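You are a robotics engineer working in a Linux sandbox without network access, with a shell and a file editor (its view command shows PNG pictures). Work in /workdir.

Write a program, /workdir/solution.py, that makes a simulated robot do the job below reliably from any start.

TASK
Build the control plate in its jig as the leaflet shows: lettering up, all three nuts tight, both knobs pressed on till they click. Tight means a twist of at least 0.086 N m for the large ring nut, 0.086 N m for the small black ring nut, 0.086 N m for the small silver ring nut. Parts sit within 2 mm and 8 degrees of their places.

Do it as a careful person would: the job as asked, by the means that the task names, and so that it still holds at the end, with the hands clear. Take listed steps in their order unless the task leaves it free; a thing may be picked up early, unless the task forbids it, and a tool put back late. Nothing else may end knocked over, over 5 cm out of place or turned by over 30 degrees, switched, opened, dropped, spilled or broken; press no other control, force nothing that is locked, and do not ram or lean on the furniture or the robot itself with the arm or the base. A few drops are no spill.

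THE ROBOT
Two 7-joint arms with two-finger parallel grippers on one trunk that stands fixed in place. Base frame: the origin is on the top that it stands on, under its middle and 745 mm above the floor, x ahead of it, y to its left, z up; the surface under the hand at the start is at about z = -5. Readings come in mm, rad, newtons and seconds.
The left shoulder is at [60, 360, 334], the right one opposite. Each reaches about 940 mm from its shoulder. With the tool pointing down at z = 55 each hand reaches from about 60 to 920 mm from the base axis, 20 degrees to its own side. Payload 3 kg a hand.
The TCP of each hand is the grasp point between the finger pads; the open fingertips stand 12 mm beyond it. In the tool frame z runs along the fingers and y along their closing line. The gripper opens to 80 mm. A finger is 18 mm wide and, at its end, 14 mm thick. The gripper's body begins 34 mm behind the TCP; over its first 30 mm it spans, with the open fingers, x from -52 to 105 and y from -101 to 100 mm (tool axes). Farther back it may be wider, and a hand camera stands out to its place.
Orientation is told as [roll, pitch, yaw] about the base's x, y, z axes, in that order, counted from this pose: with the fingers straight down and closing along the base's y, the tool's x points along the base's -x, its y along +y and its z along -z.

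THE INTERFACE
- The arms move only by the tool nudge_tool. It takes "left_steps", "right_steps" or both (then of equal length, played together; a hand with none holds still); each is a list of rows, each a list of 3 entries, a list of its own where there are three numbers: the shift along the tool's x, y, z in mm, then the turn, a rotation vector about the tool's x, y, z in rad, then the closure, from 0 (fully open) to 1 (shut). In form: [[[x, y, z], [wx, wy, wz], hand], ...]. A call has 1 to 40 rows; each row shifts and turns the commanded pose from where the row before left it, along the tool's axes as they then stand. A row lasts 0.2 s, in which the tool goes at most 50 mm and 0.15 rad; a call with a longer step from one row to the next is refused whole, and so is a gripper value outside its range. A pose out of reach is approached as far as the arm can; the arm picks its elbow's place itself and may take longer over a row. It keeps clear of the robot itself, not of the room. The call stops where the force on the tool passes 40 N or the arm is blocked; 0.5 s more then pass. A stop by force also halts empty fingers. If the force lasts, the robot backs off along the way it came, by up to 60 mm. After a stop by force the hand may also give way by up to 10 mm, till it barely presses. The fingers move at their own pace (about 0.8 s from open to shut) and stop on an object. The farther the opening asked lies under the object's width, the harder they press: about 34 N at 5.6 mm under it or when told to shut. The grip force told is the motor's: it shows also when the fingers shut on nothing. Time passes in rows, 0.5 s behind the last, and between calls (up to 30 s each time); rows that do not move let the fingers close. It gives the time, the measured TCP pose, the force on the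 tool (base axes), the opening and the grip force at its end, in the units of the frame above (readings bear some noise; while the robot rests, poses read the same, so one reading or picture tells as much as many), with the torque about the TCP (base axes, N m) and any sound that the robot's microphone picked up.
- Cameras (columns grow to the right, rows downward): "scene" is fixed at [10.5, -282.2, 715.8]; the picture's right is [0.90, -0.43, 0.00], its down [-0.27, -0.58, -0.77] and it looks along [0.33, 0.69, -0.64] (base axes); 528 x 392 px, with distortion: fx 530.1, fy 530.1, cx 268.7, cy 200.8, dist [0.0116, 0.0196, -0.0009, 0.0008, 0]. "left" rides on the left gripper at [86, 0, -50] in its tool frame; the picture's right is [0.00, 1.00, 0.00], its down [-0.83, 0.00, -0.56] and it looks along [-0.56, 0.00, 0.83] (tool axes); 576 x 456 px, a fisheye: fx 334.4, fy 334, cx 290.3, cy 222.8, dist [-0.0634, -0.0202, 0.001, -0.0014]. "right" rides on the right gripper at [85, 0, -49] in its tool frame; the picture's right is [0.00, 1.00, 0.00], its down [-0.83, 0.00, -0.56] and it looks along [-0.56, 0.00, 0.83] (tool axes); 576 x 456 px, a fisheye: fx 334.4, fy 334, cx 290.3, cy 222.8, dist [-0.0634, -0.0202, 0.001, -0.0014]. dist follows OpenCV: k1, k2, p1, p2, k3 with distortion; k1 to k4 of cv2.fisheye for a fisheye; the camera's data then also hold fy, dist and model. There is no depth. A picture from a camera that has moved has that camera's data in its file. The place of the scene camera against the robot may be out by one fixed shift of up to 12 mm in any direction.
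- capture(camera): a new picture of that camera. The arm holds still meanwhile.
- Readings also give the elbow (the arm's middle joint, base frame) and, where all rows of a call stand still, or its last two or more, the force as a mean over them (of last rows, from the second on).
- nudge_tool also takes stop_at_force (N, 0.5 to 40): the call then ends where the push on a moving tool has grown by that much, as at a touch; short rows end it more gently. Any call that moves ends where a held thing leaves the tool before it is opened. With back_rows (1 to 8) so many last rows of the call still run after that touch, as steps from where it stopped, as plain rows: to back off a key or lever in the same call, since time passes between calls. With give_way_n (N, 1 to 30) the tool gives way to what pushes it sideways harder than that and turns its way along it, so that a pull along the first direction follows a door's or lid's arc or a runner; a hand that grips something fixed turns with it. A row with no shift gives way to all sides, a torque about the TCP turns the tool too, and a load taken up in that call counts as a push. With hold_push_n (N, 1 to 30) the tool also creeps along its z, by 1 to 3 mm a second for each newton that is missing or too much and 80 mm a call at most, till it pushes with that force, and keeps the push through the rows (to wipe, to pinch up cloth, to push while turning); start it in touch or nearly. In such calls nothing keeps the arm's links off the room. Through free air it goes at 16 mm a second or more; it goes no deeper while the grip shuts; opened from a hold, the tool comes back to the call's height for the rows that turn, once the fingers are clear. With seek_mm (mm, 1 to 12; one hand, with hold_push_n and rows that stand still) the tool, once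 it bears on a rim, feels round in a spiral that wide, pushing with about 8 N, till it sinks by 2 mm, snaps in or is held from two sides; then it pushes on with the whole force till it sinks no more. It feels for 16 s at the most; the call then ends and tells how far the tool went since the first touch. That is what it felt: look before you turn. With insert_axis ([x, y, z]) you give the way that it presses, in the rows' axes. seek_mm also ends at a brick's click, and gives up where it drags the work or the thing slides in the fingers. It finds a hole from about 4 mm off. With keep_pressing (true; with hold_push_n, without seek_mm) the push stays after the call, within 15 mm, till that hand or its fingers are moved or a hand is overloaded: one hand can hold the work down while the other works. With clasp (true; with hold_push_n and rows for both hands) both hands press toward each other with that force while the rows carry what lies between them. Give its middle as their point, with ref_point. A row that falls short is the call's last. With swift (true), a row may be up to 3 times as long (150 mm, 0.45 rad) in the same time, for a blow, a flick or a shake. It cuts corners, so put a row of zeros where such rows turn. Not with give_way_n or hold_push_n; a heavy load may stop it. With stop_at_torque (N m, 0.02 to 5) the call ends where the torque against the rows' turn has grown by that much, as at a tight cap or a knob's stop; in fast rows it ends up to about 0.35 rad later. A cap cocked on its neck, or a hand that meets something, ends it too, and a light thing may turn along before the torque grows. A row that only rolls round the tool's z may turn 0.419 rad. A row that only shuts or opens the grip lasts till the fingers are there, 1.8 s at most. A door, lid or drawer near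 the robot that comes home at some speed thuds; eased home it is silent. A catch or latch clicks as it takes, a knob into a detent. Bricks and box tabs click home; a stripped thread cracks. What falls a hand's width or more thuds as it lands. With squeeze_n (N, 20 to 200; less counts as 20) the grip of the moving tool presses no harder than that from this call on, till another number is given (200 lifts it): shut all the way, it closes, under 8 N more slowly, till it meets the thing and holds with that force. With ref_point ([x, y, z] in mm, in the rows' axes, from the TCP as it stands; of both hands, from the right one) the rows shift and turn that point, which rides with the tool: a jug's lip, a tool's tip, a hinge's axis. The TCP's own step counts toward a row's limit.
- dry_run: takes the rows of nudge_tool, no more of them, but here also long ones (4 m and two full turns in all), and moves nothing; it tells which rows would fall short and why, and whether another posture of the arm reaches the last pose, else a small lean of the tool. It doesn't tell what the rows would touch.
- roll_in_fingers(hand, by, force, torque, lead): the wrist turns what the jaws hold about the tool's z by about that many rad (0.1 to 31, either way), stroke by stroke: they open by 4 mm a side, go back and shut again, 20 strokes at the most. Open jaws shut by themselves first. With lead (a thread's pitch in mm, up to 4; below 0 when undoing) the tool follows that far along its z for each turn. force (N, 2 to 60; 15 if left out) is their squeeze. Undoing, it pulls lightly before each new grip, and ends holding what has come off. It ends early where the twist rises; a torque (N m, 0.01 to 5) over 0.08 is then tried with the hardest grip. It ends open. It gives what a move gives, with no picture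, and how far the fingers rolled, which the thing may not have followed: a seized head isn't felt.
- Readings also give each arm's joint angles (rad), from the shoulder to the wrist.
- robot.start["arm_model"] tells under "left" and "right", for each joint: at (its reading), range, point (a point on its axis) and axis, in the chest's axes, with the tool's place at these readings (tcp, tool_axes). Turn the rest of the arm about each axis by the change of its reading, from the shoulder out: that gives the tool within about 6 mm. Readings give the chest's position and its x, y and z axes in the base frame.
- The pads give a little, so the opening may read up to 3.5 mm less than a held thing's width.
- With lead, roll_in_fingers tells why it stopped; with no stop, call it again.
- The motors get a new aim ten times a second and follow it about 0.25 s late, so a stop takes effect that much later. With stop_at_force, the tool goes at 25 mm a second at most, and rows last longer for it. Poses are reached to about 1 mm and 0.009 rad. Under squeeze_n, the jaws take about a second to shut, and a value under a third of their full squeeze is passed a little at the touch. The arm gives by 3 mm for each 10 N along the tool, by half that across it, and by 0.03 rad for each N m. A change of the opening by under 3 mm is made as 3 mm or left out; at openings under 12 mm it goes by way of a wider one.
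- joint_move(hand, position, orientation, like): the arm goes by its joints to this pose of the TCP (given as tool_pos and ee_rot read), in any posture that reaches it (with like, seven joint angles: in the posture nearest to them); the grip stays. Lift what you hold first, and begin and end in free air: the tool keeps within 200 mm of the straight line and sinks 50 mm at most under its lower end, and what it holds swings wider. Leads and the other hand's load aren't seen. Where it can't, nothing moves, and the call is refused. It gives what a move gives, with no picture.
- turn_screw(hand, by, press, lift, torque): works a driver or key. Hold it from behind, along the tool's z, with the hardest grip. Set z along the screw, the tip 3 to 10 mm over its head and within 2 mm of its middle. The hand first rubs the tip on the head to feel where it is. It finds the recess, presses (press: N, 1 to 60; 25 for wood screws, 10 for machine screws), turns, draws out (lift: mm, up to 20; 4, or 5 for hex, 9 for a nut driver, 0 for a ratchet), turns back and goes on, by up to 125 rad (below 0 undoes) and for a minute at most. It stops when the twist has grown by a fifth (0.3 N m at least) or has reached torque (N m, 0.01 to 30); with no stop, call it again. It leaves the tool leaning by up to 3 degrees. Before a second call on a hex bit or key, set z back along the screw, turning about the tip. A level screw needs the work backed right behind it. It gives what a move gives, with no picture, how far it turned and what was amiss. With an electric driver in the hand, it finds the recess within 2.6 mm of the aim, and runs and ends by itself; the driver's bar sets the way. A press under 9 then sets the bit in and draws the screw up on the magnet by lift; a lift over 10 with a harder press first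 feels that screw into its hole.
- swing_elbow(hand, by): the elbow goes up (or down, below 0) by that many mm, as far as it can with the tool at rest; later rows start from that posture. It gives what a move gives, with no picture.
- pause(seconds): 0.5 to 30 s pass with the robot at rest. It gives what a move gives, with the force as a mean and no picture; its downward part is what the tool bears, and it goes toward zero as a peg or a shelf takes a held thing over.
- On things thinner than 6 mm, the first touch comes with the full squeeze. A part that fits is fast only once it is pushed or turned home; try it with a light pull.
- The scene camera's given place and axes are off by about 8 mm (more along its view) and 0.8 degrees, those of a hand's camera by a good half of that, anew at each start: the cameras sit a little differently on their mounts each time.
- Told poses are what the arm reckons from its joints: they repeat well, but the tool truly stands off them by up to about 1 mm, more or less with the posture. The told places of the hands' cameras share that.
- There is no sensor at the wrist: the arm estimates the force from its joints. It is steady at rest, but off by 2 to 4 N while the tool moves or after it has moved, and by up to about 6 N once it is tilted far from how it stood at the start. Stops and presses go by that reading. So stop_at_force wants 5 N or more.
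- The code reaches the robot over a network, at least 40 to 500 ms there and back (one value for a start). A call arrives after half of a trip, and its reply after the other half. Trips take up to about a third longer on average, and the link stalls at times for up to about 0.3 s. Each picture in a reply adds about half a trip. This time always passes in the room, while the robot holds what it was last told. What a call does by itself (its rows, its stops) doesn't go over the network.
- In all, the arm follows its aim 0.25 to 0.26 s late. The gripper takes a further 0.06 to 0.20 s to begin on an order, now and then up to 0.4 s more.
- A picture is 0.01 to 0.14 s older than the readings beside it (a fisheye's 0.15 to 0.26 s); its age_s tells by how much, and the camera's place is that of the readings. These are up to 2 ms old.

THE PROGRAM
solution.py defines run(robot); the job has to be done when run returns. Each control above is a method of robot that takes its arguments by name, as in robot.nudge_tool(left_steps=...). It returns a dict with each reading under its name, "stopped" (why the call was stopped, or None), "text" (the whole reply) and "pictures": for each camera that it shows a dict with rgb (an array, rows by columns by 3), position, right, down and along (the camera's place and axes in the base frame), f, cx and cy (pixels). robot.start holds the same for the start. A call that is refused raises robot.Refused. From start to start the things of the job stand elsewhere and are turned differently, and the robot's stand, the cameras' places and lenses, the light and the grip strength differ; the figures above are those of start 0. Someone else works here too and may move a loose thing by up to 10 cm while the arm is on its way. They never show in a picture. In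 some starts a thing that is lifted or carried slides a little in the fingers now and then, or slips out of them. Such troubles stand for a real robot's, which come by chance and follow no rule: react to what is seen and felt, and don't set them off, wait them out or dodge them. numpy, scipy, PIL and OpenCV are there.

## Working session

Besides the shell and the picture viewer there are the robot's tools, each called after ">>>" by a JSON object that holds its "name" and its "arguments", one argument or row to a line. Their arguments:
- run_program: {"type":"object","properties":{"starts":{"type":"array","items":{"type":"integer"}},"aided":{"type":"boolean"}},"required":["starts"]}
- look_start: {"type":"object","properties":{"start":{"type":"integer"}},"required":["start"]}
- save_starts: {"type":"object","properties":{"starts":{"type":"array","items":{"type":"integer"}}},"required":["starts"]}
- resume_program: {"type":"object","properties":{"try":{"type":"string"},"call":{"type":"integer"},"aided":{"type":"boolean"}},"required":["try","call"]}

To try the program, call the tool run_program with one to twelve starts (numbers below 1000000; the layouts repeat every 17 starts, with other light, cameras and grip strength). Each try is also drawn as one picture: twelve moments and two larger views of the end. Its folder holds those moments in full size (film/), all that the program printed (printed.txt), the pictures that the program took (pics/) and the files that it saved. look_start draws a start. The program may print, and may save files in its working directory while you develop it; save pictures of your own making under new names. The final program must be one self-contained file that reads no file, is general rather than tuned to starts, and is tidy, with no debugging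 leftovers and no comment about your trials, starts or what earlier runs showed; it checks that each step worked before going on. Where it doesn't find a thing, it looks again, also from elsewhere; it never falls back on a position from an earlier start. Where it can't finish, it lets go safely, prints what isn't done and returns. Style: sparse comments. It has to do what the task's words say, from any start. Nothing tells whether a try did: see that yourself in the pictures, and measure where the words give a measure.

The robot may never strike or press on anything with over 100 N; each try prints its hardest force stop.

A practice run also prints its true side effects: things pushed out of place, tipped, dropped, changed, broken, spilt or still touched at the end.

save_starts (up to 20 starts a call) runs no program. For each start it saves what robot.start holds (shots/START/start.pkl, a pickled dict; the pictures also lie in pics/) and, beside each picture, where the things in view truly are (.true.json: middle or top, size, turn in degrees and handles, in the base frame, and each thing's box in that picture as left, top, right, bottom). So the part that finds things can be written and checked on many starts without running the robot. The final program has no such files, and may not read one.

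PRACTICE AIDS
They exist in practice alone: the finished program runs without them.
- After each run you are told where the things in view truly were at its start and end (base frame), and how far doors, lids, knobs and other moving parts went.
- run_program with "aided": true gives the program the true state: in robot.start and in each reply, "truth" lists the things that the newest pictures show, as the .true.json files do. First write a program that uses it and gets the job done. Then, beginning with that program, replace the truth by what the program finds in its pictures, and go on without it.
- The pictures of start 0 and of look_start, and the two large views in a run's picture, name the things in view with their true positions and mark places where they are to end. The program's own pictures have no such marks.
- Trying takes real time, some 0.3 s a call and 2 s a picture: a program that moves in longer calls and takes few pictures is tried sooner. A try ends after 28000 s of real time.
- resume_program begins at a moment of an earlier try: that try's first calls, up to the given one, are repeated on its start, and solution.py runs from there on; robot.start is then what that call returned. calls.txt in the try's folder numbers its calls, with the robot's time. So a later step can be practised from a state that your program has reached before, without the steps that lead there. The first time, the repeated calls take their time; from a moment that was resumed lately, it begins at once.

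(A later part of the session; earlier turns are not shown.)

```bash
cd /workdir && ls && wc -l src/*.py && cat src/p1.py
```

```text
__pycache__
b.sh
d.sh
dev
lg.sh
lq.sh
lr.sh
pics
r.sh
runs
shots
solution.py
src
start0
tmp
  330 src/p1.py
  207 src/p2.py
  176 src/p3.py
  190 src/p4.py
  201 src/p5.py
  164 src/p6.py
  403 src/p7.py
 1671 total
"""Builds the control plate in its jig with the left arm and its hand camera. Units: mm, rad, N."""
from collections import namedtuple
from contextlib import suppress
from copy import copy
from functools import lru_cache
from itertools import chain, islice, product, takewhile
from operator import itemgetter

import cv2
import numpy as np
from scipy import ndimage
from scipy.sparse.csgraph import dijkstra
from scipy.spatial.transform import Rotation

PI = np.pi
norm = np.linalg.norm
first, second = itemgetter(0), itemgetter(1)


class Trouble(Exception):
    """A step did not work."""


class Lost(Trouble):
    """A step did not work, and trying again will not help."""


class OutOfReach(Trouble):
    """The arm cannot make a planned move."""


# ---------------------------------------------------------------- geometry

def rot(vector):
    return Rotation.from_rotvec(vector).as_matrix()


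def rotvec(R):
    return Rotation.from_matrix(R).as_rotvec()


def rz(a):
    c, s, o = np.cos(a), np.sin(a), np.zeros(np.shape(a))
    return np.stack([c, -s, o, s, c, o, o, o, o + 1], -1).reshape(o.shape + (3, 3))


def ry(a):
    c, s, o = np.cos(a), np.sin(a), np.zeros(np.shape(a))
    return np.stack([c, o, s, o, o + 1, o, -s, o, c], -1).reshape(o.shape + (3, 3))


def wrap(a, period=2 * PI):
    return (a + period / 2) % period - period / 2


def unit(v):
    return v / (norm(v, axis=-1, keepdims=True) + 1e-12)


def grid(*axes):
    return np.stack(np.meshgrid(*axes, indexing="ij"), -1).reshape(-1, len(axes)).astype(float)


def downward(yaw, lean=0.0):
    """Tool axes with the fingers down; a lean above 0 raises the camera's side."""
    return rz(yaw) @ ry(lean) @ np.diag([-1.0, 1.0, -1.0])


class Pose:
    def __init__(self, p=(0, 0, 0), R=None):
        self.p = np.array(p, float)
        self.R = np.eye(3) if R is None else R

    def __call__(self, points):
        return np.asarray(points, float) @ self.R.T + self.p

    def __matmul__(self, other):
        return Pose(self(other.p), self.R @ other.R)

    @property
    def inv(self):
        return Pose(-self.p @ self.R, self.R.T)

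    @property
    def yaw(self):
        return np.arctan2(self.R[1, 0], self.R[0, 0])

    @property
    def tilt(self):
        return np.arccos(np.clip(self.R[2, 2], -1, 1))

    def moved(self, shift, turn=(0, 0, 0)):
        return Pose(self.p + shift, rot(turn) @ self.R)

    def toward(self, other, share):
        return self.moved(share * (other.p - self.p), share * rotvec(other.R @ self.R.T))

    def apart(self, other):
        return max(norm(other.p - self.p), 80 * norm(rotvec(other.R @ self.R.T)))

    def raised(self, height):
        return self.moved([0, 0, height])


# ---------------------------------------------------------------- the arm's shape and postures

SHOULDER = np.array([60.0, 360.0, 334.0])
UPPER_ARM, FOREARM, WRIST = np.array([[82.5, 0, 316], [-82.5, 0, 384], [-88, 0, 207]])
LIMITS = np.array([[-2.862, -1.727, -2.862, 0.105, -2.862, -0.575, -3.647],
                   [2.862, 1.727, 2.862, 3.036, 2.862, 3.124, 2.076]])
WEIGHTS = np.array([1, 4, 1, 4, 4, 4, 4])
# Balls that cover the links: link, centre in the link's frame, radius.
BALLS = np.array([
    [0, 0, 0, -290, 70], [0, -60, 0, -284, 90], [0, 0, 0, -240, 69], [0, 0, 0, -195, 69],
    [1, 0, 65, 0, 64], [1, 0, 50, -50, 58], [1, 0, 15, -110, 57], [1, 0, 0, -170, 57],
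    [2, 0, -65, 0, 64], [2, 0, 0, 0, 60], [2, 0, -50, 50, 58], [2, 0, -15, 110, 57], [2, 0, 0, 170, 57],
    [3, -82, 0, -90, 58], [3, 0, -60, 0, 66], [4, 0, 60, 0, 66], [4, -82, 0, 90, 58],
    [5, 0, 0, -220, 58], [5, 0, -50, -170, 48], [5, 0, -75, -85, 60], [5, 0, -76, 0, 63],
    [6, 0, 0, 0, 54], [6, -88, 0, -42, 52], [6, -88, 0, 15, 48],
    [7, 0, 0, -130, 47], [7, 0, 58, -125, 32], [7, -34, 0, -56, 22], [7, 55, 0, -75, 15],
    [7, 94, -10, -64, 12], [7, 94, 10, -64, 12], *[[7, 0, y, z, 31] for y in (-72, -36, 0, 36, 72) for z in (-60, -90)]], float)
LINK, RADII = BALLS[:, 0].astype(int), BALLS[:, 4]
# Straight moves may come a little nearer to the robot itself than joint moves.
JOINT_SPARE, NUDGE_SPARE, ROOM_SPARE = 1.0, -4.0, 8.0


def link_frames(q):
    """Axes and origins of the base and the seven links, for each row of joint angles."""
    R = [np.tile(np.eye(3), (len(q), 1, 1))]
    for i in range(7):
        R.append(R[-1] @ (ry(q[:, i]) if i % 2 else rz(-q[:, i])))
    shoulder = np.tile(SHOULDER, (len(q), 1))
    elbow = shoulder + R[3] @ UPPER_ARM
    wrist = elbow + R[4] @ FOREARM
    tcp = wrist + R[6] @ WRIST
    return np.stack(R, 1), np.stack([shoulder] * 3 + [elbow] * 2 + [wrist] * 2 + [tcp], 1)


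def tool_at(q):
    R, P = link_frames(q[None])
    return Pose(P[0, 7], R[0, 7])


def postures(pose):
    """All joint angles that reach a tool pose, evenly sampled."""
    q7 = np.linspace(*LIMITS[:, 6], 700)
    R6 = pose.R @ rz(q7)
    v = SHOULDER - pose.p + R6 @ WRIST
    a, b = norm(UPPER_ARM), norm(FOREARM)
    found = []
    with np.errstate(invalid="ignore"):
        q4 = np.arccos(((v ** 2).sum(1) - a * a - b * b) / (2 * a * b)) + np.arccos(UPPER_ARM @ FOREARM / a / b)
        v4 = -ry(-q4) @ UPPER_ARM - FOREARM
        v6 = np.einsum("nij,ni->nj", R6, v)
        for side in (1, -1):
            q6 = wrap(side * np.arccos(v4[:, 2] / np.hypot(v6[:, 0], v6[:, 2])) - np.arctan2(v6[:, 0], v6[:, 2]))
            v5 = np.einsum("nij,nj->ni", ry(q6), v6)
            q5 = wrap(np.arctan2(v5[:, 1], v5[:, 0]) - np.arctan2(v4[:, 1], v4[:, 0]))
            R3 = R6 @ (ry(q4) @ rz(-q5) @ ry(q6)).transpose(0, 2, 1)
            for s in (1, -1):
                found.append(np.stack([-np.arctan2(s * R3[:, 1, 2], s * R3[:, 0, 2]), s * np.arccos(R3[:, 2, 2]),
                                       -np.arctan2(s * R3[:, 2, 1], -s * R3[:, 2, 0]), q4, q5, q6, q7], 1))
    q = np.vstack(found)
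    q = q[((q > LIMITS[0]) & (q < LIMITS[1])).all(1)]
    run = np.cumsum(np.sqrt(np.diff(q, axis=0, prepend=q[:1]) ** 2 @ WEIGHTS))
    return q[np.unique(run // 0.2, return_index=True)[1]]


def ball_centres(q):
    R, P = link_frames(q)
    return P[:, LINK] + np.einsum("nkij,kj->nki", R[:, LINK], BALLS[:, 1:4])


def self_clearance(q):
    """Room to spare beyond the distance that the robot keeps from itself."""
    c, near, far = ball_centres(q), LINK <= 2, LINK >= 5
    kept = RADII[near, None] + RADII[far] + np.where(LINK[far] == 7, 42, 18)
    return (norm(c[:, near, None] - c[:, None, far], axis=-1) - kept).min((1, 2))


def jacobian(R, P):
    axes = np.stack([R[:, i + 1, :, 1] if i % 2 else -R[:, i + 1, :, 2] for i in range(7)], 1)
    return np.concatenate([np.cross(axes, P[:, 7:] - P[:, [0, 0, 0, 3, 5, 5, 7]]) / 300, axes], 2)


def drift(q, start, goal):
    """The postures that the arm takes by itself on a straight move, and whether they get there."""
    count = 2 + int(start.apart(goal) / 10)
    path = [q]
    for share in np.r_[1:count + 1, count, count] / count:
        pose, (R, P), step = start.toward(goal, share), link_frames(path[-1]), 0
        error = np.c_[(pose.p - P[:, 7]) / 300, rotvec(pose.R @ R[:, 7].transpose(0, 2, 1))]
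        J = jacobian(R, P)
        for _ in range(2):
            step = (J @ np.linalg.solve(J.transpose(0, 2, 1) @ J + 1e-4 * np.eye(6), error[..., None]))[..., 0]
            J = J * ((path[-1] + step > LIMITS[0]) & (path[-1] + step < LIMITS[1]))[..., None]
        path.append(np.clip(path[-1] + step, *LIMITS))
    return path, norm(error, axis=1) < 0.003


def hops(a, b):
    """The costs of the small changes of posture from each of a to each of b; infinite for large ones."""
    gap = (a[:, None] - b) ** 2 @ WEIGHTS
    return np.where(gap < 0.6, 2.5 * gap + 0.4, np.inf)


def swings(q):
    return hops(q, q) + np.where(self_clearance(q) < JOINT_SPARE, np.inf, 0)


def hand_points(opening):
    """Points on the fingers and a little outside the gripper's body and its fittings, in the tool frame."""
    profile = [(0, 12), (7, 12), (14, 12), (0, 3), (15, 3), (0, -6), (16, -6), (8, -16), (22, -16), (27, -26)]
    fingers = [(x, s * (opening / 2 + y), z) for x in (-9, 0, 9) for s in (-1, 1) for y, z in profile]
    span = np.linspace(-104, 104, 15)
    return np.vstack([fingers, grid([-22, 0, 22], span, [-31]), grid([-34, 34], span, [-62, -95]),
                      grid([-55, -38], [-18, 0, 18], [-34, -54, -74]), grid([72, 90, 107], [-15, 0, 15], [-37, -64])])


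class Room:
    """Boxes that the arm keeps clear of. The hand travels above ceiling; daring is taken off the arm's margins."""

    def __init__(self):
        self.boxes, self.ceiling, self.daring = {}, 270.0, 0
        self.add("mast", Pose([0, 0, 0], ry(-0.18)), [-30, -35, 0], [30, 35, 1000])
        self.add("mast foot", Pose(), [-70, -60, -20], [70, 60, 110])

    def add(self, name, pose, low, high):
        low, high = np.array(low, float), np.array(high, float)
        self.boxes[name] = (pose((low + high) / 2), pose.R, (high - low) / 2)

    def place(self, part, pose):
        corners = part.shape.corners
        for piece, points in (("body", corners[corners[:, 2] < 25]), ("stem", corners[corners[:, 2] >= 25])):
            self.boxes.pop((part.name, piece), None)
            if pose is not None and len(points):
                self.add((part.name, piece), pose, points.min(0) * [1, 1, 0], points.max(0))

    def distance(self, points, far=50.0):
        """How far each point is from the nearest box, up to far."""
        least, flat = np.full(points.shape[:-1], far), points.reshape(-1, 3)
        low, high = flat.min(0) - far, flat.max(0) + far
        centres, axes, halves = map(np.array, zip(*self.boxes.values()))
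        reach = (np.abs(axes) * halves[:, None]).sum(2)
        for i in np.flatnonzero(((centres + reach > low) & (centres - reach < high)).all(1)):
            d = np.abs((points - centres[i]) @ axes[i]) - halves[i]
            least = np.minimum(least, norm(np.maximum(d, 0), axis=-1) + np.minimum(d.max(-1), 0))
        return least

    def clear(self, points, poses, margin):
        """Whether points of the tool stay clear on the straight way through the poses."""
        places = [pose(points) for pose in poses]
        swept = [np.linspace(a, b, 2 + int(norm(b[0] - a[0]) / 9))[1:] for a, b in zip(places, places[1:])]
        return all(self.distance(p, margin + 1.0).min() >= margin for p in places[:1] + swept)

    def arm_clearance(self, q):
        links = (LINK >= 3) & (RADII > 31)
        return (self.distance(ball_centres(q)[:, links], 120.0) - RADII[links]).min(1)

    def strain(self, q, spare):
        """How awkward each posture is: near joint limits, itself, the room or a singularity."""
        def lack(value, enough):
            return np.maximum(0, 1 - value / enough) ** 2
        slack = np.minimum(q - LIMITS[0], LIMITS[1] - q)
        R, P = link_frames(q)
        elbow, dexterity = P[:, 3] - SHOULDER, np.linalg.svd(jacobian(R, P), compute_uv=False)[:, -1]
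        own, free = self_clearance(q), self.arm_clearance(q)
        return (2 * lack(slack, np.array([.5, .4, .5, .25, .5, .4, .6])).sum(1) + 4 * lack(slack, 0.06).sum(1)
                + 4 * lack(own, 40) + lack(own, 4) + 6 * lack(free, 45) + 3 * lack(dexterity, 0.3)
                + (elbow[:, 1] / 300) ** 2 + ((326 - elbow[:, 2]) / 300) ** 2
                + np.where(np.minimum(own - spare, free - ROOM_SPARE) < -self.daring, np.inf, 0))

    def effort(self, pose, spare=NUDGE_SPARE):
        q = postures(pose)
        return self.strain(q, spare).min() if len(q) else np.inf

    @lru_cache(300)
    def outlook(self, *poses):
        """The clear postures for the first pose, and what it costs to go on from each through the later poses."""
        q = postures(poses[0])
        cost = self.strain(q, NUDGE_SPARE) if len(q) else np.zeros(0)
        q, cost = q[cost < np.inf], cost[cost < np.inf]
        return q, cost + self.onward(q, *poses)

    def onward(self, q, here, *poses):
        if not poses or not len(q):
            return np.zeros(len(q))
        if here.apart(poses[0]) > 35:
            poses = here.toward(poses[0], 1 / (1 + here.apart(poses[0]) // 35)), *poses
        later, cost = self.outlook(*poses)
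        if np.isinf(cost).all():
            return np.full(len(q), np.inf)
        cost = (dijkstra(swings(later)) + cost).min(1)
        path, arrived = drift(q, here, poses[0])
        return (hops(path[-1], later) + cost).min(1) + 5 * (~arrived | np.isinf(self.strain(path[-1], NUDGE_SPARE)))

    def ways_out(self, pose, points):
        """Ways of two straight legs from a pose up to where a joint move may begin or end."""
        rise = max(0, self.ceiling + 24 - pose(points)[:, 2].min())
        margin = min(0, self.distance(pose(points)).min() - 0.1)
        outward = unit((pose.p - SHOULDER) * [1, 1, 0])
        for shift in (0, 15, 30, -25, 50, -50, 80, 110):
            gate = pose.raised(rise).moved(shift * outward)
            if self.clear(points, [gate], 13) and self.effort(gate, 5) < np.inf:
                for knee in (pose.raised(rise * share) for share in (1, 0.5, 0.2, 0.05)):
                    if self.clear(points, [pose, knee, gate], margin) and self.effort(knee) < np.inf:
                        yield knee, gate

    def ways_in(self, points, *poses):
        """The ways down to the first pose on which some posture leads on through all of them."""
        return ((knee, gate) for knee, gate in self.ways_out(poses[0], points)
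                if self.outlook(gate, knee, *poses)[1].min(initial=np.inf) < np.inf)

    def low_ways(self, start, end, points):
        """Ways between two poses in short legs that stay just above the work, each with a cost for its detour."""
        swing = rotvec(end.R @ start.R.T)
        outward = unit(((start.p + end.p) / 2 - SHOULDER) * [1, 1, 0])
        turns = [swing] + [swing - 2 * PI * unit(swing)] * bool(abs(swing[2]) > 1.2 and abs(unit(swing)[2]) > 0.99)
        for bow, (early, late), turn in product((0, 40, -40, 90), ((0, 1), (0.45, 1), (0.3, 0.7)), turns):
            t = np.linspace(0, 1, 101)
            p = start.p + np.outer(t, end.p - start.p) * [1, 1, 0] + np.outer(np.sin(PI * t), bow * outward)
            share = np.clip((t - early) / (late - early), 0, 1)
            run = np.r_[0, np.cumsum(np.hypot(norm(np.diff(p, axis=0), axis=1) / 50, np.diff(share) * norm(turn) / 0.5))]
            stops = np.searchsorted(run, np.linspace(0, run[-1], 2 + int(run[-1])))
            poses = [Pose(p[i], rot(turn * share[i]) @ start.R) for i in stops]
            rises = [next((rise for rise in range(0, 120, 7) if self.clear(points, [a.raised(rise), b.raised(rise)], 9)), None)
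                     for a, b in zip(poses, poses[1:])]
            if None not in rises:
                rises = np.maximum.accumulate(rises + [end.p[2] - start.p[2]])
                yield abs(bow) / 60 + early + 0.3 * norm(turn), [pose.raised(rise) for pose, rise in zip(poses, rises)]
```

```bash
cd /workdir && cat src/p2.py
```

```text
# ---------------------------------------------------------------- moving

NOTHING = np.zeros((0, 3))


def rows_between(start, goal, closure, step, turn=0.13):
    w = rotvec(start.R.T @ goal.R)
    n = int(np.clip(np.ceil(max(norm(goal.p - start.p) / step, norm(w) / turn)), 1, 40))
    return [[((goal.p - start.p) / n @ start.R @ rot(w * i / n)).tolist(), (w / n).tolist(), closure]
            for i in range(n)]


def told_pose(reply, hand):
    return Pose(reply[hand + "_tool_pos"], Rotation.from_euler("xyz", reply[hand + "_ee_rot"]).as_matrix() @ downward(0))


def trail(before, node):
    """The nodes on a shortest way, without the first."""
    return trail(before, before[node]) + [node] if before[node] >= 0 else []


class Arm:
    def __init__(self, robot, room):
        self.robot, self.room = robot, room
        self.closure = float(np.clip(1 - robot.start["left_opening"] / 80, 0, 1))
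        self.load, self.taken_at = NOTHING, None
        self.sounds = ""
        self.note(robot.start)

    def note(self, reply, goal=None):
        """Takes over the readings. Rows add to the commanded pose, so that is tracked as the aim."""
        slipped = len(self.load) and abs(reply["left_opening"] - self.opening) > 1.8
        self.pose = told_pose(reply, "left")
        self.q = np.array(reply["left_joint angles"])
        self.opening = reply["left_opening"]
        self.sounds += str(reply.get("heard") or "")
        self.aim = self.pose
        if goal is not None and not reply["stopped"] and norm(goal.p - self.pose.p) < 2:
            self.aim = goal.toward(self.pose, 0.4)
        if slipped:
            raise Trouble("a part slipped in the fingers")
        return reply["stopped"] or ""

    @property
    def points(self):
        return np.vstack([hand_points(self.opening), self.load])

    def nudge(self, rows, goal=None, **options):
        return self.note(self.robot.nudge_tool(left_steps=rows, **options), goal)

    def still(self, count=1):
        return [[[0, 0, 0], [0, 0, 0], self.closure]] * count

    def jaws(self, opening, squeeze=200):
        self.closure = float(1 - opening / 80)
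        self.nudge(self.still(2), self.aim, squeeze_n=squeeze)

    def joint_move(self, q, splits=3):
        goal = tool_at(q)
        try:
            reply = self.robot.joint_move(hand="left", position=goal.p.tolist(), like=q.tolist(),
                                          orientation=Rotation.from_matrix(goal.R @ downward(0)).as_euler("xyz").tolist())
        except self.robot.Refused:
            # With a load the robot refuses ways that tilt the tool much, but takes them in halves.
            return splits > 0 and self.joint_move((self.q + q) / 2, splits - 1) and self.joint_move(q, splits - 1)
        stopped = self.note(reply, goal)
        if stopped and "robot's body" not in stopped:
            raise Trouble("the arm was stopped")
        return not stopped

    def margins(self, q):
        """For each posture, the room to spare at the robot itself, round the arm, round the hand and under it."""
        R, P = link_frames(q)
        points = self.points @ R[:, 7].transpose(0, 2, 1) + P[:, 7:]
        return np.stack([self_clearance(q), self.room.arm_clearance(q), self.room.distance(points, 30.0).min(1),
                         points[..., 2].min(1) - self.room.ceiling], 1)

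    def prospect(self, poses):
        """The cost of going from here through the poses, and the postures to swing the elbow through first."""
        q, cost = self.room.outlook(self.aim, *poses)
        now = np.minimum(self.room.strain(self.q[None], NUDGE_SPARE), 20) + self.room.onward(self.q[None], self.aim, *poses)
        q, cost = np.vstack([self.q, q]), np.r_[now, cost]
        swing, before = dijkstra(swings(q), indices=0, return_predecessors=True)
        return (swing + cost).min(), q[trail(before, (swing + cost).argmin())]

    def swivel(self, poses):
        """Swings the elbow, with the tool at rest, to suit the way ahead."""
        for q in self.prospect(poses)[1]:
            if not self.joint_move(q, 0):
                break

    def suits(self, goal):
        """Whether the postures that the arm takes by itself get it straight to a pose."""
        path, arrived = drift(self.q[None], self.aim, goal)
        spare = self.margins(np.vstack(path))[:, :2] - [NUDGE_SPARE, ROOM_SPARE]
        return (arrived[0] and (spare >= np.minimum(-self.room.daring, spare[0]) - 2).all() and "fall short" not in
                self.robot.dry_run(left_steps=rows_between(self.aim, goal, self.closure, 12))["text"])

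    def straight(self, poses, step, force):
        """Goes to the first pose, by halves where the elbow has to be swung on the way; tells whether it touched."""
        goal = poses[0]
        if not self.suits(goal):
            self.swivel(poses)
            if not self.suits(goal):
                if self.aim.apart(goal) < 7:
                    raise OutOfReach("a straight move is out of reach")
                return self.straight([self.aim.toward(goal, 0.5), *poses], step, force) or self.straight(poses, step, force)
        stopped = self.nudge(rows_between(self.aim, goal, self.closure, step), goal, stop_at_force=force)
        if "blocked" in stopped or (not stopped and self.pose.apart(goal) > 3.2):
            raise OutOfReach("a straight move fell short")
        return bool(stopped)

    def line(self, goal, tolerance=1.5, guard=12):
        """Goes straight through free air."""
        if self.aim.apart(goal) > tolerance and self.straight([goal], 4, guard):
            raise Trouble("a straight move was stopped")

    def feel(self, goal, force=7):
        """Creeps toward a pose; tells whether something was touched."""
        return self.straight([goal], 1.2, force)

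    def follow(self, way, later=()):
        self.swivel([*way, *later])
        for i, pose in enumerate(way, 1):
            if self.aim.apart(pose) > 1.5:
                self.line(pose)
                self.swivel([*way[i:], *later])

    def route(self, goal, rng, direct):
        """Joint waypoints to a posture, in short, clear legs; empty if there are none."""
        ends = np.array([self.q, goal])
        need = np.minimum(self.margins(ends).min(0) - [1, 2, 1, 1], [6, 20, 18, 16])
        vias = self.q + rng.uniform(-0.2, 1.2, (500, 1)).clip(0, 1) * (goal - self.q)
        vias += rng.normal(size=vias.shape) * rng.uniform(0.05, 0.6, (500, 1)) * [1, .6, 1, .6, 1, .6, 1]
        lifts = [drift(end[None], tool_at(end), tool_at(end).raised(up))[0][-1] for end in ends for up in (30, 70)]
        vias = np.clip(np.vstack([vias, *lifts]), LIMITS[0] + 0.03, LIMITS[1] - 0.03)
        q = np.vstack([ends, vias[(self.margins(vias) >= need + 3).all(1)]])
        legs = norm(q[:, None] - q, axis=-1) ** 1.5 + 1
        legs[0, 1] = 1 if direct else np.inf

        def steps(a, b, size):
            return np.linspace(q[a], q[b], 2 + int(np.abs(q[a] - q[b]).max() / size))[1:]

        @lru_cache(None)
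        def clear(a, b):
            return all((self.margins(steps(a, b, size)) >= need).all() for size in (0.25, 0.04))

        for _ in range(150):
            way = [0] + trail(dijkstra(legs, indices=0, return_predecessors=True)[1], 1)
            barred = next((leg for leg in zip(way, way[1:]) if not clear(*leg)), None)
            if barred is None:
                return [stop for leg in zip(way, way[1:]) for stop in steps(*leg, 1.2)]
            legs[barred] = np.inf
        return []

    def travel(self, *poses):
        """Goes round all obstacles to the first pose, in a posture that suits the later ones too."""
        rng, tried = np.random.default_rng(0), []
        options, cost = self.room.outlook(*poses)
        cost = cost / len(poses) + 0.07 * ((options - self.q) ** 2).sum(1)
        cost[self_clearance(options) < JOINT_SPARE] = np.inf
        for q in options[np.argsort(cost)[:np.isfinite(cost).sum()]]:
            if any(np.abs(q - other).max() < 0.3 for other in tried) or len(tried) > 4:
                continue
            tried.append(q)
            for direct in (True, False):
                route = self.route(q, rng, direct)
                if not route:
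                    break
                if all(self.joint_move(via) for via in route):
                    return True
        return False

    def leave(self):
        """Rises to the height of travel, as far as the arm can."""
        if (self.margins(self.q[None]) < [JOINT_SPARE, -np.inf, 13, 14]).any():
            up = [self.aim.raised(max(0, self.room.ceiling + 24 - self.aim(self.points)[:, 2].min()))]
            ways = islice(self.room.ways_out(self.aim, self.points), 12)
            with suppress(OutOfReach):
                self.follow(next((way for way in ways if self.prospect(way)[0] < np.inf), up))

    def visit(self, pose, *later, opening=None):
        """Comes down to a pose from above the work, in a posture that suits the later poses too."""
        self.leave()
        if opening is not None and abs(opening - self.opening) > 3:
            self.jaws(opening)
        for knee, gate in islice(self.room.ways_in(self.points, pose, *later), 0, 9, 4):
            if self.travel(gate, knee, pose, *later):
                return self.follow([knee, pose], later)
        raise OutOfReach("the arm finds no way to %s" % pose.p.round())

    def low_way(self, start, later, points):
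        """The low way from a pose to the later ones that suits the arm best; empty if there is none."""
        def cost(poses):
            return self.prospect(poses)[0] if start is self.aim else self.room.outlook(*poses)[1].min(initial=np.inf)
        options = ((detour + cost(way + later) / 8, way) for detour, way in self.room.low_ways(start, later[0], points))
        return min(islice((o for o in options if o[0] < np.inf), 5), key=first, default=(0, []))[1]

    def bring(self, pose, *later):
        """Goes low and slowly; goes over the top where that cannot be done."""
        way = self.low_way(self.aim, [pose, *later], self.points)
        with suppress(OutOfReach):
            if way:
                return self.follow(way + [pose], later)
        return self.visit(pose, *later)
```

```bash
cd /workdir && cat src/p7.py
```

```text
# ---------------------------------------------------------------- the job

OVERVIEWS = [Pose([400, 330, 340], downward(0, 0.6)), Pose([330, 170, 340], downward(0, 0.4)),
             Pose([330, 380, 340], downward(-0.8, 0.2))]
TWISTS, THREAD, LEANS = (0.12, 0.105, 0.095), 0.75, (0, -0.1, 0.1)


def aimed(target, yaw, lean, distance):
    """The tool pose at which the camera sees a point from that far, clear of the fingers."""
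    R = downward(yaw, lean)
    return Pose(target - R @ (distance * np.array([-0.43, 0, 0.903]) + [86, 0, -50]), R)


class Job(Bench):
    def __init__(self, robot):
        super().__init__()
        self.robot, self.arm = robot, Arm(robot, self.room)
        self.eye = Eye(robot, self.arm)

    def look_at(self, target, distance, lean, opening=60, unlike=None):
        """A picture of a point from a handy side; with unlike, from another side than that view."""
        options = []
        for yaw, other, extra in product(ANY_WAY[::2], (-0.15, 0.1, 0.35, 0.6, 0.85), (0, 35, 90)):
            pose = aimed(target, yaw, other, distance + extra)
            if self.room.clear(hand_points(opening), [pose], 13) and pose.p[2] > self.jig.p[2] + 62:
                alike = 0 if unlike is None else 8 * max(0, pose.R[:, 1] @ unlike.tool.R[:, 1])
                options.append((self.room.effort(pose) + 6 * abs(other - lean) + extra / 10 + alike, pose))
        for cost, pose in sorted(options, key=first)[:6]:
            with suppress(OutOfReach):
                self.arm.visit(pose, opening=opening)
                return self.eye.look()
        raise OutOfReach("there is no view of %s" % target.round())

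    def park_right_arm(self):
        start = told_pose(self.robot.start, "right")
        high, aside = Pose([*start.p[:2], 420], start.R), Pose([480, -380, 420], start.R)
        self.robot.nudge_tool(right_steps=rows_between(start, high, 0, 40) + rows_between(high, aside, 0, 40))

    def survey(self):
        """Finds the jig, the leaflet and the parts that have no place of their own."""
        self.park_right_arm()
        leftmost = (ball_centres(self.arm.q[None])[0, :, 1] + RADII).max()
        self.room.add("wall", Pose(), [-900, max(525, leftmost + 18), -100], [900, 2000, 1500])
        wide = next((view for view in self.wide_views(None) if self.find_jig(view)), None)
        if wide is None:
            raise Lost("the jig is not in sight")
        self.eye.balance(wide, self.jig)
        self.set_leaflet(self.spot_leaflet(wide))
        for part in self.parts:
            self.set_part(part, part.home and self.jig @ part.home)
        for part in self.parts:
            if part.pose is None:
                self.search(part, wide)

    def find_jig(self, wide):
        """Measures the jig from close by, and with it how the camera sits on the hand."""
        jig, score = self.spot_jig(wide)
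        if score < 0.6:
            return False
        self.set_jig(jig.raised(10))
        self.set_leaflet(jig @ Pose([0, 110, -BOARD_DROP]))
        views = [self.look_at(jig([0, 0, JIG_TOP]), 175, 0.6, 40)]
        views.append(self.look_at(jig([0, 0, JIG_TOP]), 160, 0.35, 14, views[0]))
        self.eye.find_pads(views + [wide])
        jig = self.spot_jig(wide)[0]
        jigs = [fit(view, JIG, jig, LEVEL, (), (12, 8, 5, 3))[0] for view in views]
        scores = self.eye.calibrate(views + [wide], jigs)
        self.set_jig(fit(views[1], JIG, jigs[1], LEVEL)[0])
        return min(scores) > 0.5

    def wide_views(self, near):
        if near is not None:
            with suppress(OutOfReach):
                view = self.look_at(near, 230, 0.35, 80)
                yield view
                yield self.look_at(near, 230, 0.1, 80, view)
        for pose in OVERVIEWS:
            with suppress(OutOfReach):
                self.arm.visit(pose, opening=80)
                yield self.eye.look()

    def search(self, part, *views):
        """Looks for a part from afar, then from close by wherever it may be."""
        near, radius = (self.jig.p, 600) if part.last_seen is None else (part.last_seen, 120)
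        tried = []
        for view in chain(views, self.wide_views(part.last_seen)):
            guesses = []
            for strength, place in self.leads(view, part, near, radius, 3 if part.kind in ("pot", "plate") else 12):
                pose, score = self.recognise(view, part, place)
                if not self.is_post(part, pose):
                    guesses.append((score + 0.4 * strength, pose(part.shape.middle)))
            if part.home:
                guesses.append((self.refine(view, part, self.jig @ part.home)[1] + 0.2, self.jig(part.home(part.shape.middle))))
            fresh = (middle for _, middle in sorted(guesses, key=first, reverse=True)
                     if all(norm(middle - point) > 10 for point in tried))
            for middle in islice(fresh, 2):
                tried.append(middle)
                with suppress(OutOfReach):
                    if self.inspect(part, middle):
                        return
            radius *= 1.5
        raise Lost("the %s is nowhere to be seen" % part.name)

    def inspect(self, part, near):
        """Looks closely for a part near a point, from a second side too unless the first look settles it."""
        view = self.look_at(near, 120 + part.shape.radius, -0.15)
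        pose, score = self.identify(view, part, near)
        if norm((self.jig(part.seat.p) - near)[:2]) < 35 and self.seated(view, part, score - 0.1):
            return True
        if self.accept(view, part, pose, score, 0.64):
            return True
        other = self.look_at(near, 120 + part.shape.radius, -0.15, unlike=view)
        fits = [fit(view, part.shape, start, part.freedom(RESTING), self.others(part), also=[other])
                for start in (pose, self.identify(other, part, near)[0])]
        pose, score = self.resolve([view, other], part, near)
        return self.accept(view, part, *max(fits + [(pose, score - 0.05)], key=second), 0.5)

    def accept(self, view, part, pose, score, enough=None):
        """Notes a fit as the part's pose if the picture bears it out, else notes the part as lost."""
        good = (score > (enough or (0.47 if part.kind == "nut" else 0.4)) and not self.is_post(part, pose)
                and shows_colour(view, part.shape, pose, part.colour))
        self.set_part(part, pose if good else None)
        return good

    def seated(self, view, part, rival=0.0):
        pose, score, proud = self.over_seat(view, part)
        good = self.accept(view, part, pose, score * (score > rival and proud < part.slack))
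        part.proud = proud if good else None
        if good:
            self.room.place(part, self.jig @ part.seat)
        return good

    def arrival(self, part, transfer, tool):
        """The hand's poses at the end of a transfer."""
        last = self.jig @ transfer.goal @ tool
        return [last.raised(transfer.height)] + (Planner(self.room, self.jig, part).turns(last) if transfer.final else [last])

    def pick(self, part, transfer):
        """Takes a part; returns the hand's pose in its frame."""
        arm, planned, grip = self.arm, part.pose, transfer.grip
        self.set_part(part, None)
        arrival = self.arrival(part, transfer, grip.tool)
        loaded = np.vstack([hand_points(grip.width), grip.tool.inv(part.shape.hull)])
        way = arm.low_way(planned.raised(LIFT) @ grip.tool, arrival, loaded)
        self.set_part(part, planned)
        poses = [planned @ grip.clear, planned @ grip.tool]
        if way and any(self.room.ways_in(hand_points(grip.width + GAP), *poses, *way, *arrival)):
            poses += way + arrival
        arm.visit(*poses, opening=grip.width + GAP)
        view = self.eye.look()
        pose, score = self.refine(view, part, planned)
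        if (not self.accept(view, part, pose, score) or norm(pose.R - planned.R) > 0.4 or norm(pose.p - planned.p) > 7
                or (pose.apart(planned) > 3 and self.planner(part).access(pose, grip, LIFT) == np.inf)):
            raise Trouble("the %s is not where it was" % part.name)
        arm.line(pose @ grip.clear)
        grasp = pose @ grip.tool
        self.set_part(part, None)
        spare = self.room.distance(grasp(grid([-9, 9], [-10, 10], [12]))).min()
        if spare < 1.6:
            touched = arm.feel(grasp @ Pose([0, 0, 3.5]))
            if touched and arm.pose.p[2] < grasp.p[2] + 2:
                arm.nudge(rows_between(arm.aim, arm.aim.raised(0.3), arm.closure, 1))
        else:
            arm.feel(grasp)
        if norm(arm.pose.p - grasp.p) > 4:
            arm.line(pose @ grip.clear)
            raise OutOfReach("the fingers met something beside the %s" % part.name)
        arm.jaws(0, 25)
        arm.load, arm.taken_at = grip.tool.inv(part.shape.hull), arm.pose
        if abs(arm.opening - grip.width + 0.5) > 3:
            self.let_go(grip.width + GAP, norm(grip.tool.p - grip.clear.p))
            raise Trouble("the grip on the %s is not as planned" % part.name)
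        tool = pose.inv @ arm.pose
        tool = tool @ Pose([0, tool.inv(grip.tool.p)[1], 0])
        arm.line(arm.aim.raised(LIFT))
        return tool

    def let_go(self, opening, back):
        """Opens the fingers and draws them back, as far as the arm can."""
        self.arm.load = NOTHING
        self.arm.jaws(min(opening, 80))
        with suppress(OutOfReach):
            self.arm.line(self.arm.aim @ Pose([0, 0, -back]))

    def in_hand(self, view, part, tool):
        """Measures the hand's pose in the frame of the part that it holds."""
        held, pad = view.tool @ tool.inv, view.tool @ Pose([0, 0, 6])
        twirls = np.r_[-0.4:0.41:0.2] if part.kind in ("pot", "switch") else [0]
        fits = [fit(view, part.shape, held, part.freedom([.5, .5, .3, .002, .002, .01]))]
        starts = [pad @ Pose(R=ry(swing)) @ pad.inv @ held @ Pose(R=rz(twirl))
                  for swing in np.r_[-0.6:0.61:0.1] for twirl in twirls]
        shifts = grid(np.r_[-7:7.1:0.7], [0], np.r_[-4:8.1:0.7]) @ view.tool.R.T
        for _, start in scan(view, part.shape, starts, shifts, 2)[:4]:
            axes = np.c_[np.cross(view.tool.R[:, 1], start.R[:, 2]), view.tool.R[:, 1], start.R[:, 2]]
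            pose, score = fit(view, part.shape, start, [2, .5, 2, .003, .1, .003 + max(twirls) / 8], axes=axes)
            fits.append((pose, score - 0.07))
        pose, score = max(fits, key=second)
        if score < 0.4:
            raise Trouble("the %s does not sit in the fingers as it should" % part.name)
        return pose.inv @ view.tool

    def put(self, part, transfer, tool):
        """Sets the held part down, looking anew before each try."""
        arm, goal, height = self.arm, transfer.goal, transfer.height
        arm.bring(*self.arrival(part, transfer, tool))
        slack = part.slack if transfer.final else 4.0
        for attempt in range(4):
            view = self.eye.look()
            if abs(arm.opening - transfer.grip.width + 0.5) > 3:
                raise Trouble("the %s has slipped" % part.name)
            tool = self.in_hand(view, part, tool)
            jig = self.refit_jig(view, (part.shape, view.tool @ tool.inv)) if transfer.final else self.jig
            target = jig @ goal @ tool
            arm.line(target.raised(height - 2), 0.3)
            arm.feel(target.raised(-3), 6)
            if attempt and arm.pose.p[2] - target.p[2] > slack:
                arm.nudge(arm.still(3), hold_push_n=8, seek_mm=2, insert_axis=(-arm.pose.R[2]).tolist())
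            if arm.pose.p[2] - target.p[2] < slack:
                return tool
            arm.line(target.raised(height))
        raise Trouble("the %s does not go into its place" % part.name)

    def next_transfer(self, part, to_seat):
        """Plans with wide margins first."""
        for self.room.daring, stages in ((-5, 2), (0, 3), (7, 4))[part.kind != "pot":]:
            transfer = self.planner(part).plan(part.pose, stages, to_seat=to_seat)
            if transfer:
                self.room.daring = max(self.room.daring, 0)
                return transfer
        barred, part.barred = part.barred, []
        raise (Trouble if barred else Lost)("the hand cannot get at the %s" % part.name)

    def carry(self, part, to_seat=True):
        """One transfer of a part."""
        arm, transfer = self.arm, self.next_transfer(part, to_seat)
        arm.leave()
        doubtful = part.pose @ transfer.grip.tool
        try:
            tool = self.pick(part, transfer)
            doubtful, arm.sounds = self.jig @ transfer.goal @ transfer.grip.tool, ""
            tool = self.put(part, transfer, tool)
        except OutOfReach:
            part.barred.append(doubtful)
            raise
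        pose, arm.load = arm.pose @ tool.inv, NOTHING
        part.last_seen = pose(part.shape.middle)
        if transfer.final and part.kind == "nut":
            self.catch_thread(part, tool.inv.p)
        self.let_go(transfer.grip.width + GAP, norm(transfer.grip.tool.p - transfer.grip.clear.p))
        view = self.eye.look()
        if not (self.seated(view, part) if transfer.final else self.accept(view, part, *self.refine(view, part, pose))):
            raise Trouble("the %s did not stay where it was put" % part.name)

    def catch_thread(self, nut, centre):
        """Turns the held nut as far as the wrist goes, under a light push."""
        count = int(Planner(self.room, self.jig, nut).stroke(self.arm.aim)[0] / 0.2)
        self.arm.nudge([[[0, 0, 0], [0, 0, 0.2], 1.0]] * max(count, 1), hold_push_n=4, ref_point=[*centre[:2], 0])

    def hover(self, part, stances, opening):
        """Holds the hand over a seated part and measures it. A stance is a pose over the part and one to work on it,
        both from the part's place; the handiest one is returned as it is for the part as measured."""
        arm, planner = self.arm, Planner(self.room, self.jig, part)

        def placed(stance):
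            return [pose.moved(part.pose.p) for pose in stance]

        def cost(stance):
            above, at = placed(stance)
            turning = 2 * planner.stroke(at)[1] if part.kind == "nut" else 0
            return planner.effort(above) + planner.effort(at) + turning + 0.3 * norm(at.R - arm.aim.R) + 25 * (PI - above.tilt)

        stance = min(stances, key=cost)
        above, at = placed(stance)
        try:
            arm.jaws(opening)
            arm.bring(above, *planner.turns(at))
        except OutOfReach:
            part.barred.append(at)
            raise
        if not self.seated(self.eye.look(), part):
            raise Trouble("the %s is not on its place" % part.name)
        return placed(stance)

    def roll(self, angle, twist):
        reply = self.robot.roll_in_fingers(hand="left", by=angle, force=15, torque=twist, lead=THREAD)
        self.arm.closure = float(1 - reply["left_opening"] / 80)
        return reply["fingers rolled"], "twist" in self.arm.note(reply)

    def tighten(self, nut):
        """Rolls a nut down its thread, centring the hand anew now and then, till it withstands the twist twice."""
        arm, width, idle = self.arm, nut.holds[0].width, 0.0
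        stances = [(Pose([0, 0, 35], downward(yaw, lean)), Pose([0, 0, 13], downward(yaw))) for yaw in ANY_WAY for lean in LEANS]
        for _ in range(16):
            above, pose = self.hover(nut, stances, width + GAP)
            angle = float(np.clip(2 * PI * nut.proud / THREAD + 4, 8, 16))
            pose = pose.raised(max(0, angle / (2 * PI) * THREAD - nut.proud))
            arm.line(above, 0.5)
            if arm.feel(pose) and arm.pose.p[2] > pose.p[2] + 2:
                raise Trouble("the fingers met something beside the %s" % nut.name)
            if nut.proud > 4:
                arm.jaws(0, 25)
                self.catch_thread(nut, [0, 0])
                arm.jaws(width + GAP)
                arm.line(Pose(arm.aim.p, pose.R))
            # Once the nut is down and no stop comes, the fingers slip: less twist is asked.
            twist = TWISTS[min(int(idle / 14), len(TWISTS) - 1)]
            rolled, tight = self.roll(angle, twist)
            tight = tight and self.roll(1.5, twist)[1]
            idle += rolled * (nut.proud < 1.5)
            arm.line(above)
            if tight and self.seated(self.eye.look(), nut) and nut.proud < 2:
                return
        raise Lost("the %s does not get tight" % nut.name)

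    def press(self, knob):
        """Presses a knob with the shut fingertips, harder and harder, till it clicks."""
        arm = self.arm
        if "snap" not in arm.sounds:
            tips = [Pose([0, 0, knob.shape.high[2]], downward(yaw, lean)) @ Pose([7 * np.sign(lean), 0, -12])
                    for yaw in ANY_WAY for lean in LEANS]
            above, pose = self.hover(knob, [(pose.raised(22), pose) for pose in tips], 0)
            arm.line(pose.raised(10), 0.5)
            arm.feel(pose.raised(-4))
            for push in (20, 30):
                if "snap" not in arm.sounds:
                    arm.nudge(arm.still(8), hold_push_n=push)
            if "snap" not in arm.sounds:
                arm.nudge([[[0, 0, 0.3], [0, 0, 0], 1.0]] * 40, stop_at_force=33)
            arm.line(above, guard=40)
        if "snap" not in arm.sounds:
            raise Trouble("the %s did not click" % knob.name)

    def secure(self, part):
        return not self.gets_barred(part) or self.carry(part, to_seat=False)

    def build(self, part):
        if part.proud is None:
            self.carry(part)
        if part.proud is not None and part.round:
            (self.tighten if part.kind == "nut" else self.press)(part)
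        return part.proud is not None

    def persist(self, step, part):
        """Repeats a step till it tells that it is done, finding the part anew where a mishap has moved it."""
        for _ in range(14):
            try:
                if part.pose is None:
                    self.search(part)
                if step(part):
                    return
            except (Trouble, self.robot.Refused) as why:
                if len(self.arm.load):
                    with suppress(Trouble):
                        self.set_aside(part)
                if isinstance(why, Lost):
                    raise
                print("Trying again: %s." % why)
        raise Lost("the %s could not be fitted" % part.name)

    def havens(self, part):
        """Poses from which the load may be lowered: where it was taken, and over open places."""
        arm, poses = self.arm, []
        places = self.jig(grid(np.r_[-200:261:20], np.r_[-60:61:15], [0]))
        costs = norm(places - arm.aim.p, axis=1) / 60 - self.room.distance(places + [0, 0, 70], 70.0)
        for place, R in product(places[np.argsort(costs)[:8]], (arm.aim.R, arm.taken_at.R)):
            held = arm.load @ R.T
            poses.append(Pose(place - np.r_[(held.min(0) + held.max(0))[:2] / 2, (arm.points @ R[2]).min() - 10], R))
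        poses, back = sorted(poses, key=lambda p: self.room.effort(p) + norm(p.R - arm.aim.R))[:6:2], [arm.taken_at.raised(36)]
        return back + poses if part.kind == "plate" or norm((arm.aim.p - back[0].p)[:2]) < 5 else poses + back

    def set_aside(self, part):
        """Frees the hand after a mishap; what it still holds, perhaps lower than before, is set down by touch."""
        arm, load = self.arm, self.arm.load
        arm.load = NOTHING
        arm.jaws(0, 25)
        arm.load = np.vstack([load, load - 25 * arm.pose.R[2]])
        for pose in self.havens(part):
            with suppress(Trouble):
                if arm.opening > 2:
                    arm.bring(pose)
                    arm.feel(pose.raised(-46))
                break
        part.last_seen = self.on_ground(arm.pose.p)
        self.let_go(arm.opening + GAP, 30)


def run(robot):
    job = Job(robot)
    left = list(job.parts)
    try:
        job.survey()
        for part in job.parts:
            if part.kind == "pot":
                job.persist(job.secure, part)
        while left:
            job.persist(job.build, left[0])
            left.pop(0)
    except (Trouble, robot.Refused) as why:
        print("Stopped: %s. Not fitted: %s." % (why, ", ".join(part.name for part in left)))
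    with suppress(Trouble, robot.Refused):
        job.arm.visit(OVERVIEWS[0])
```

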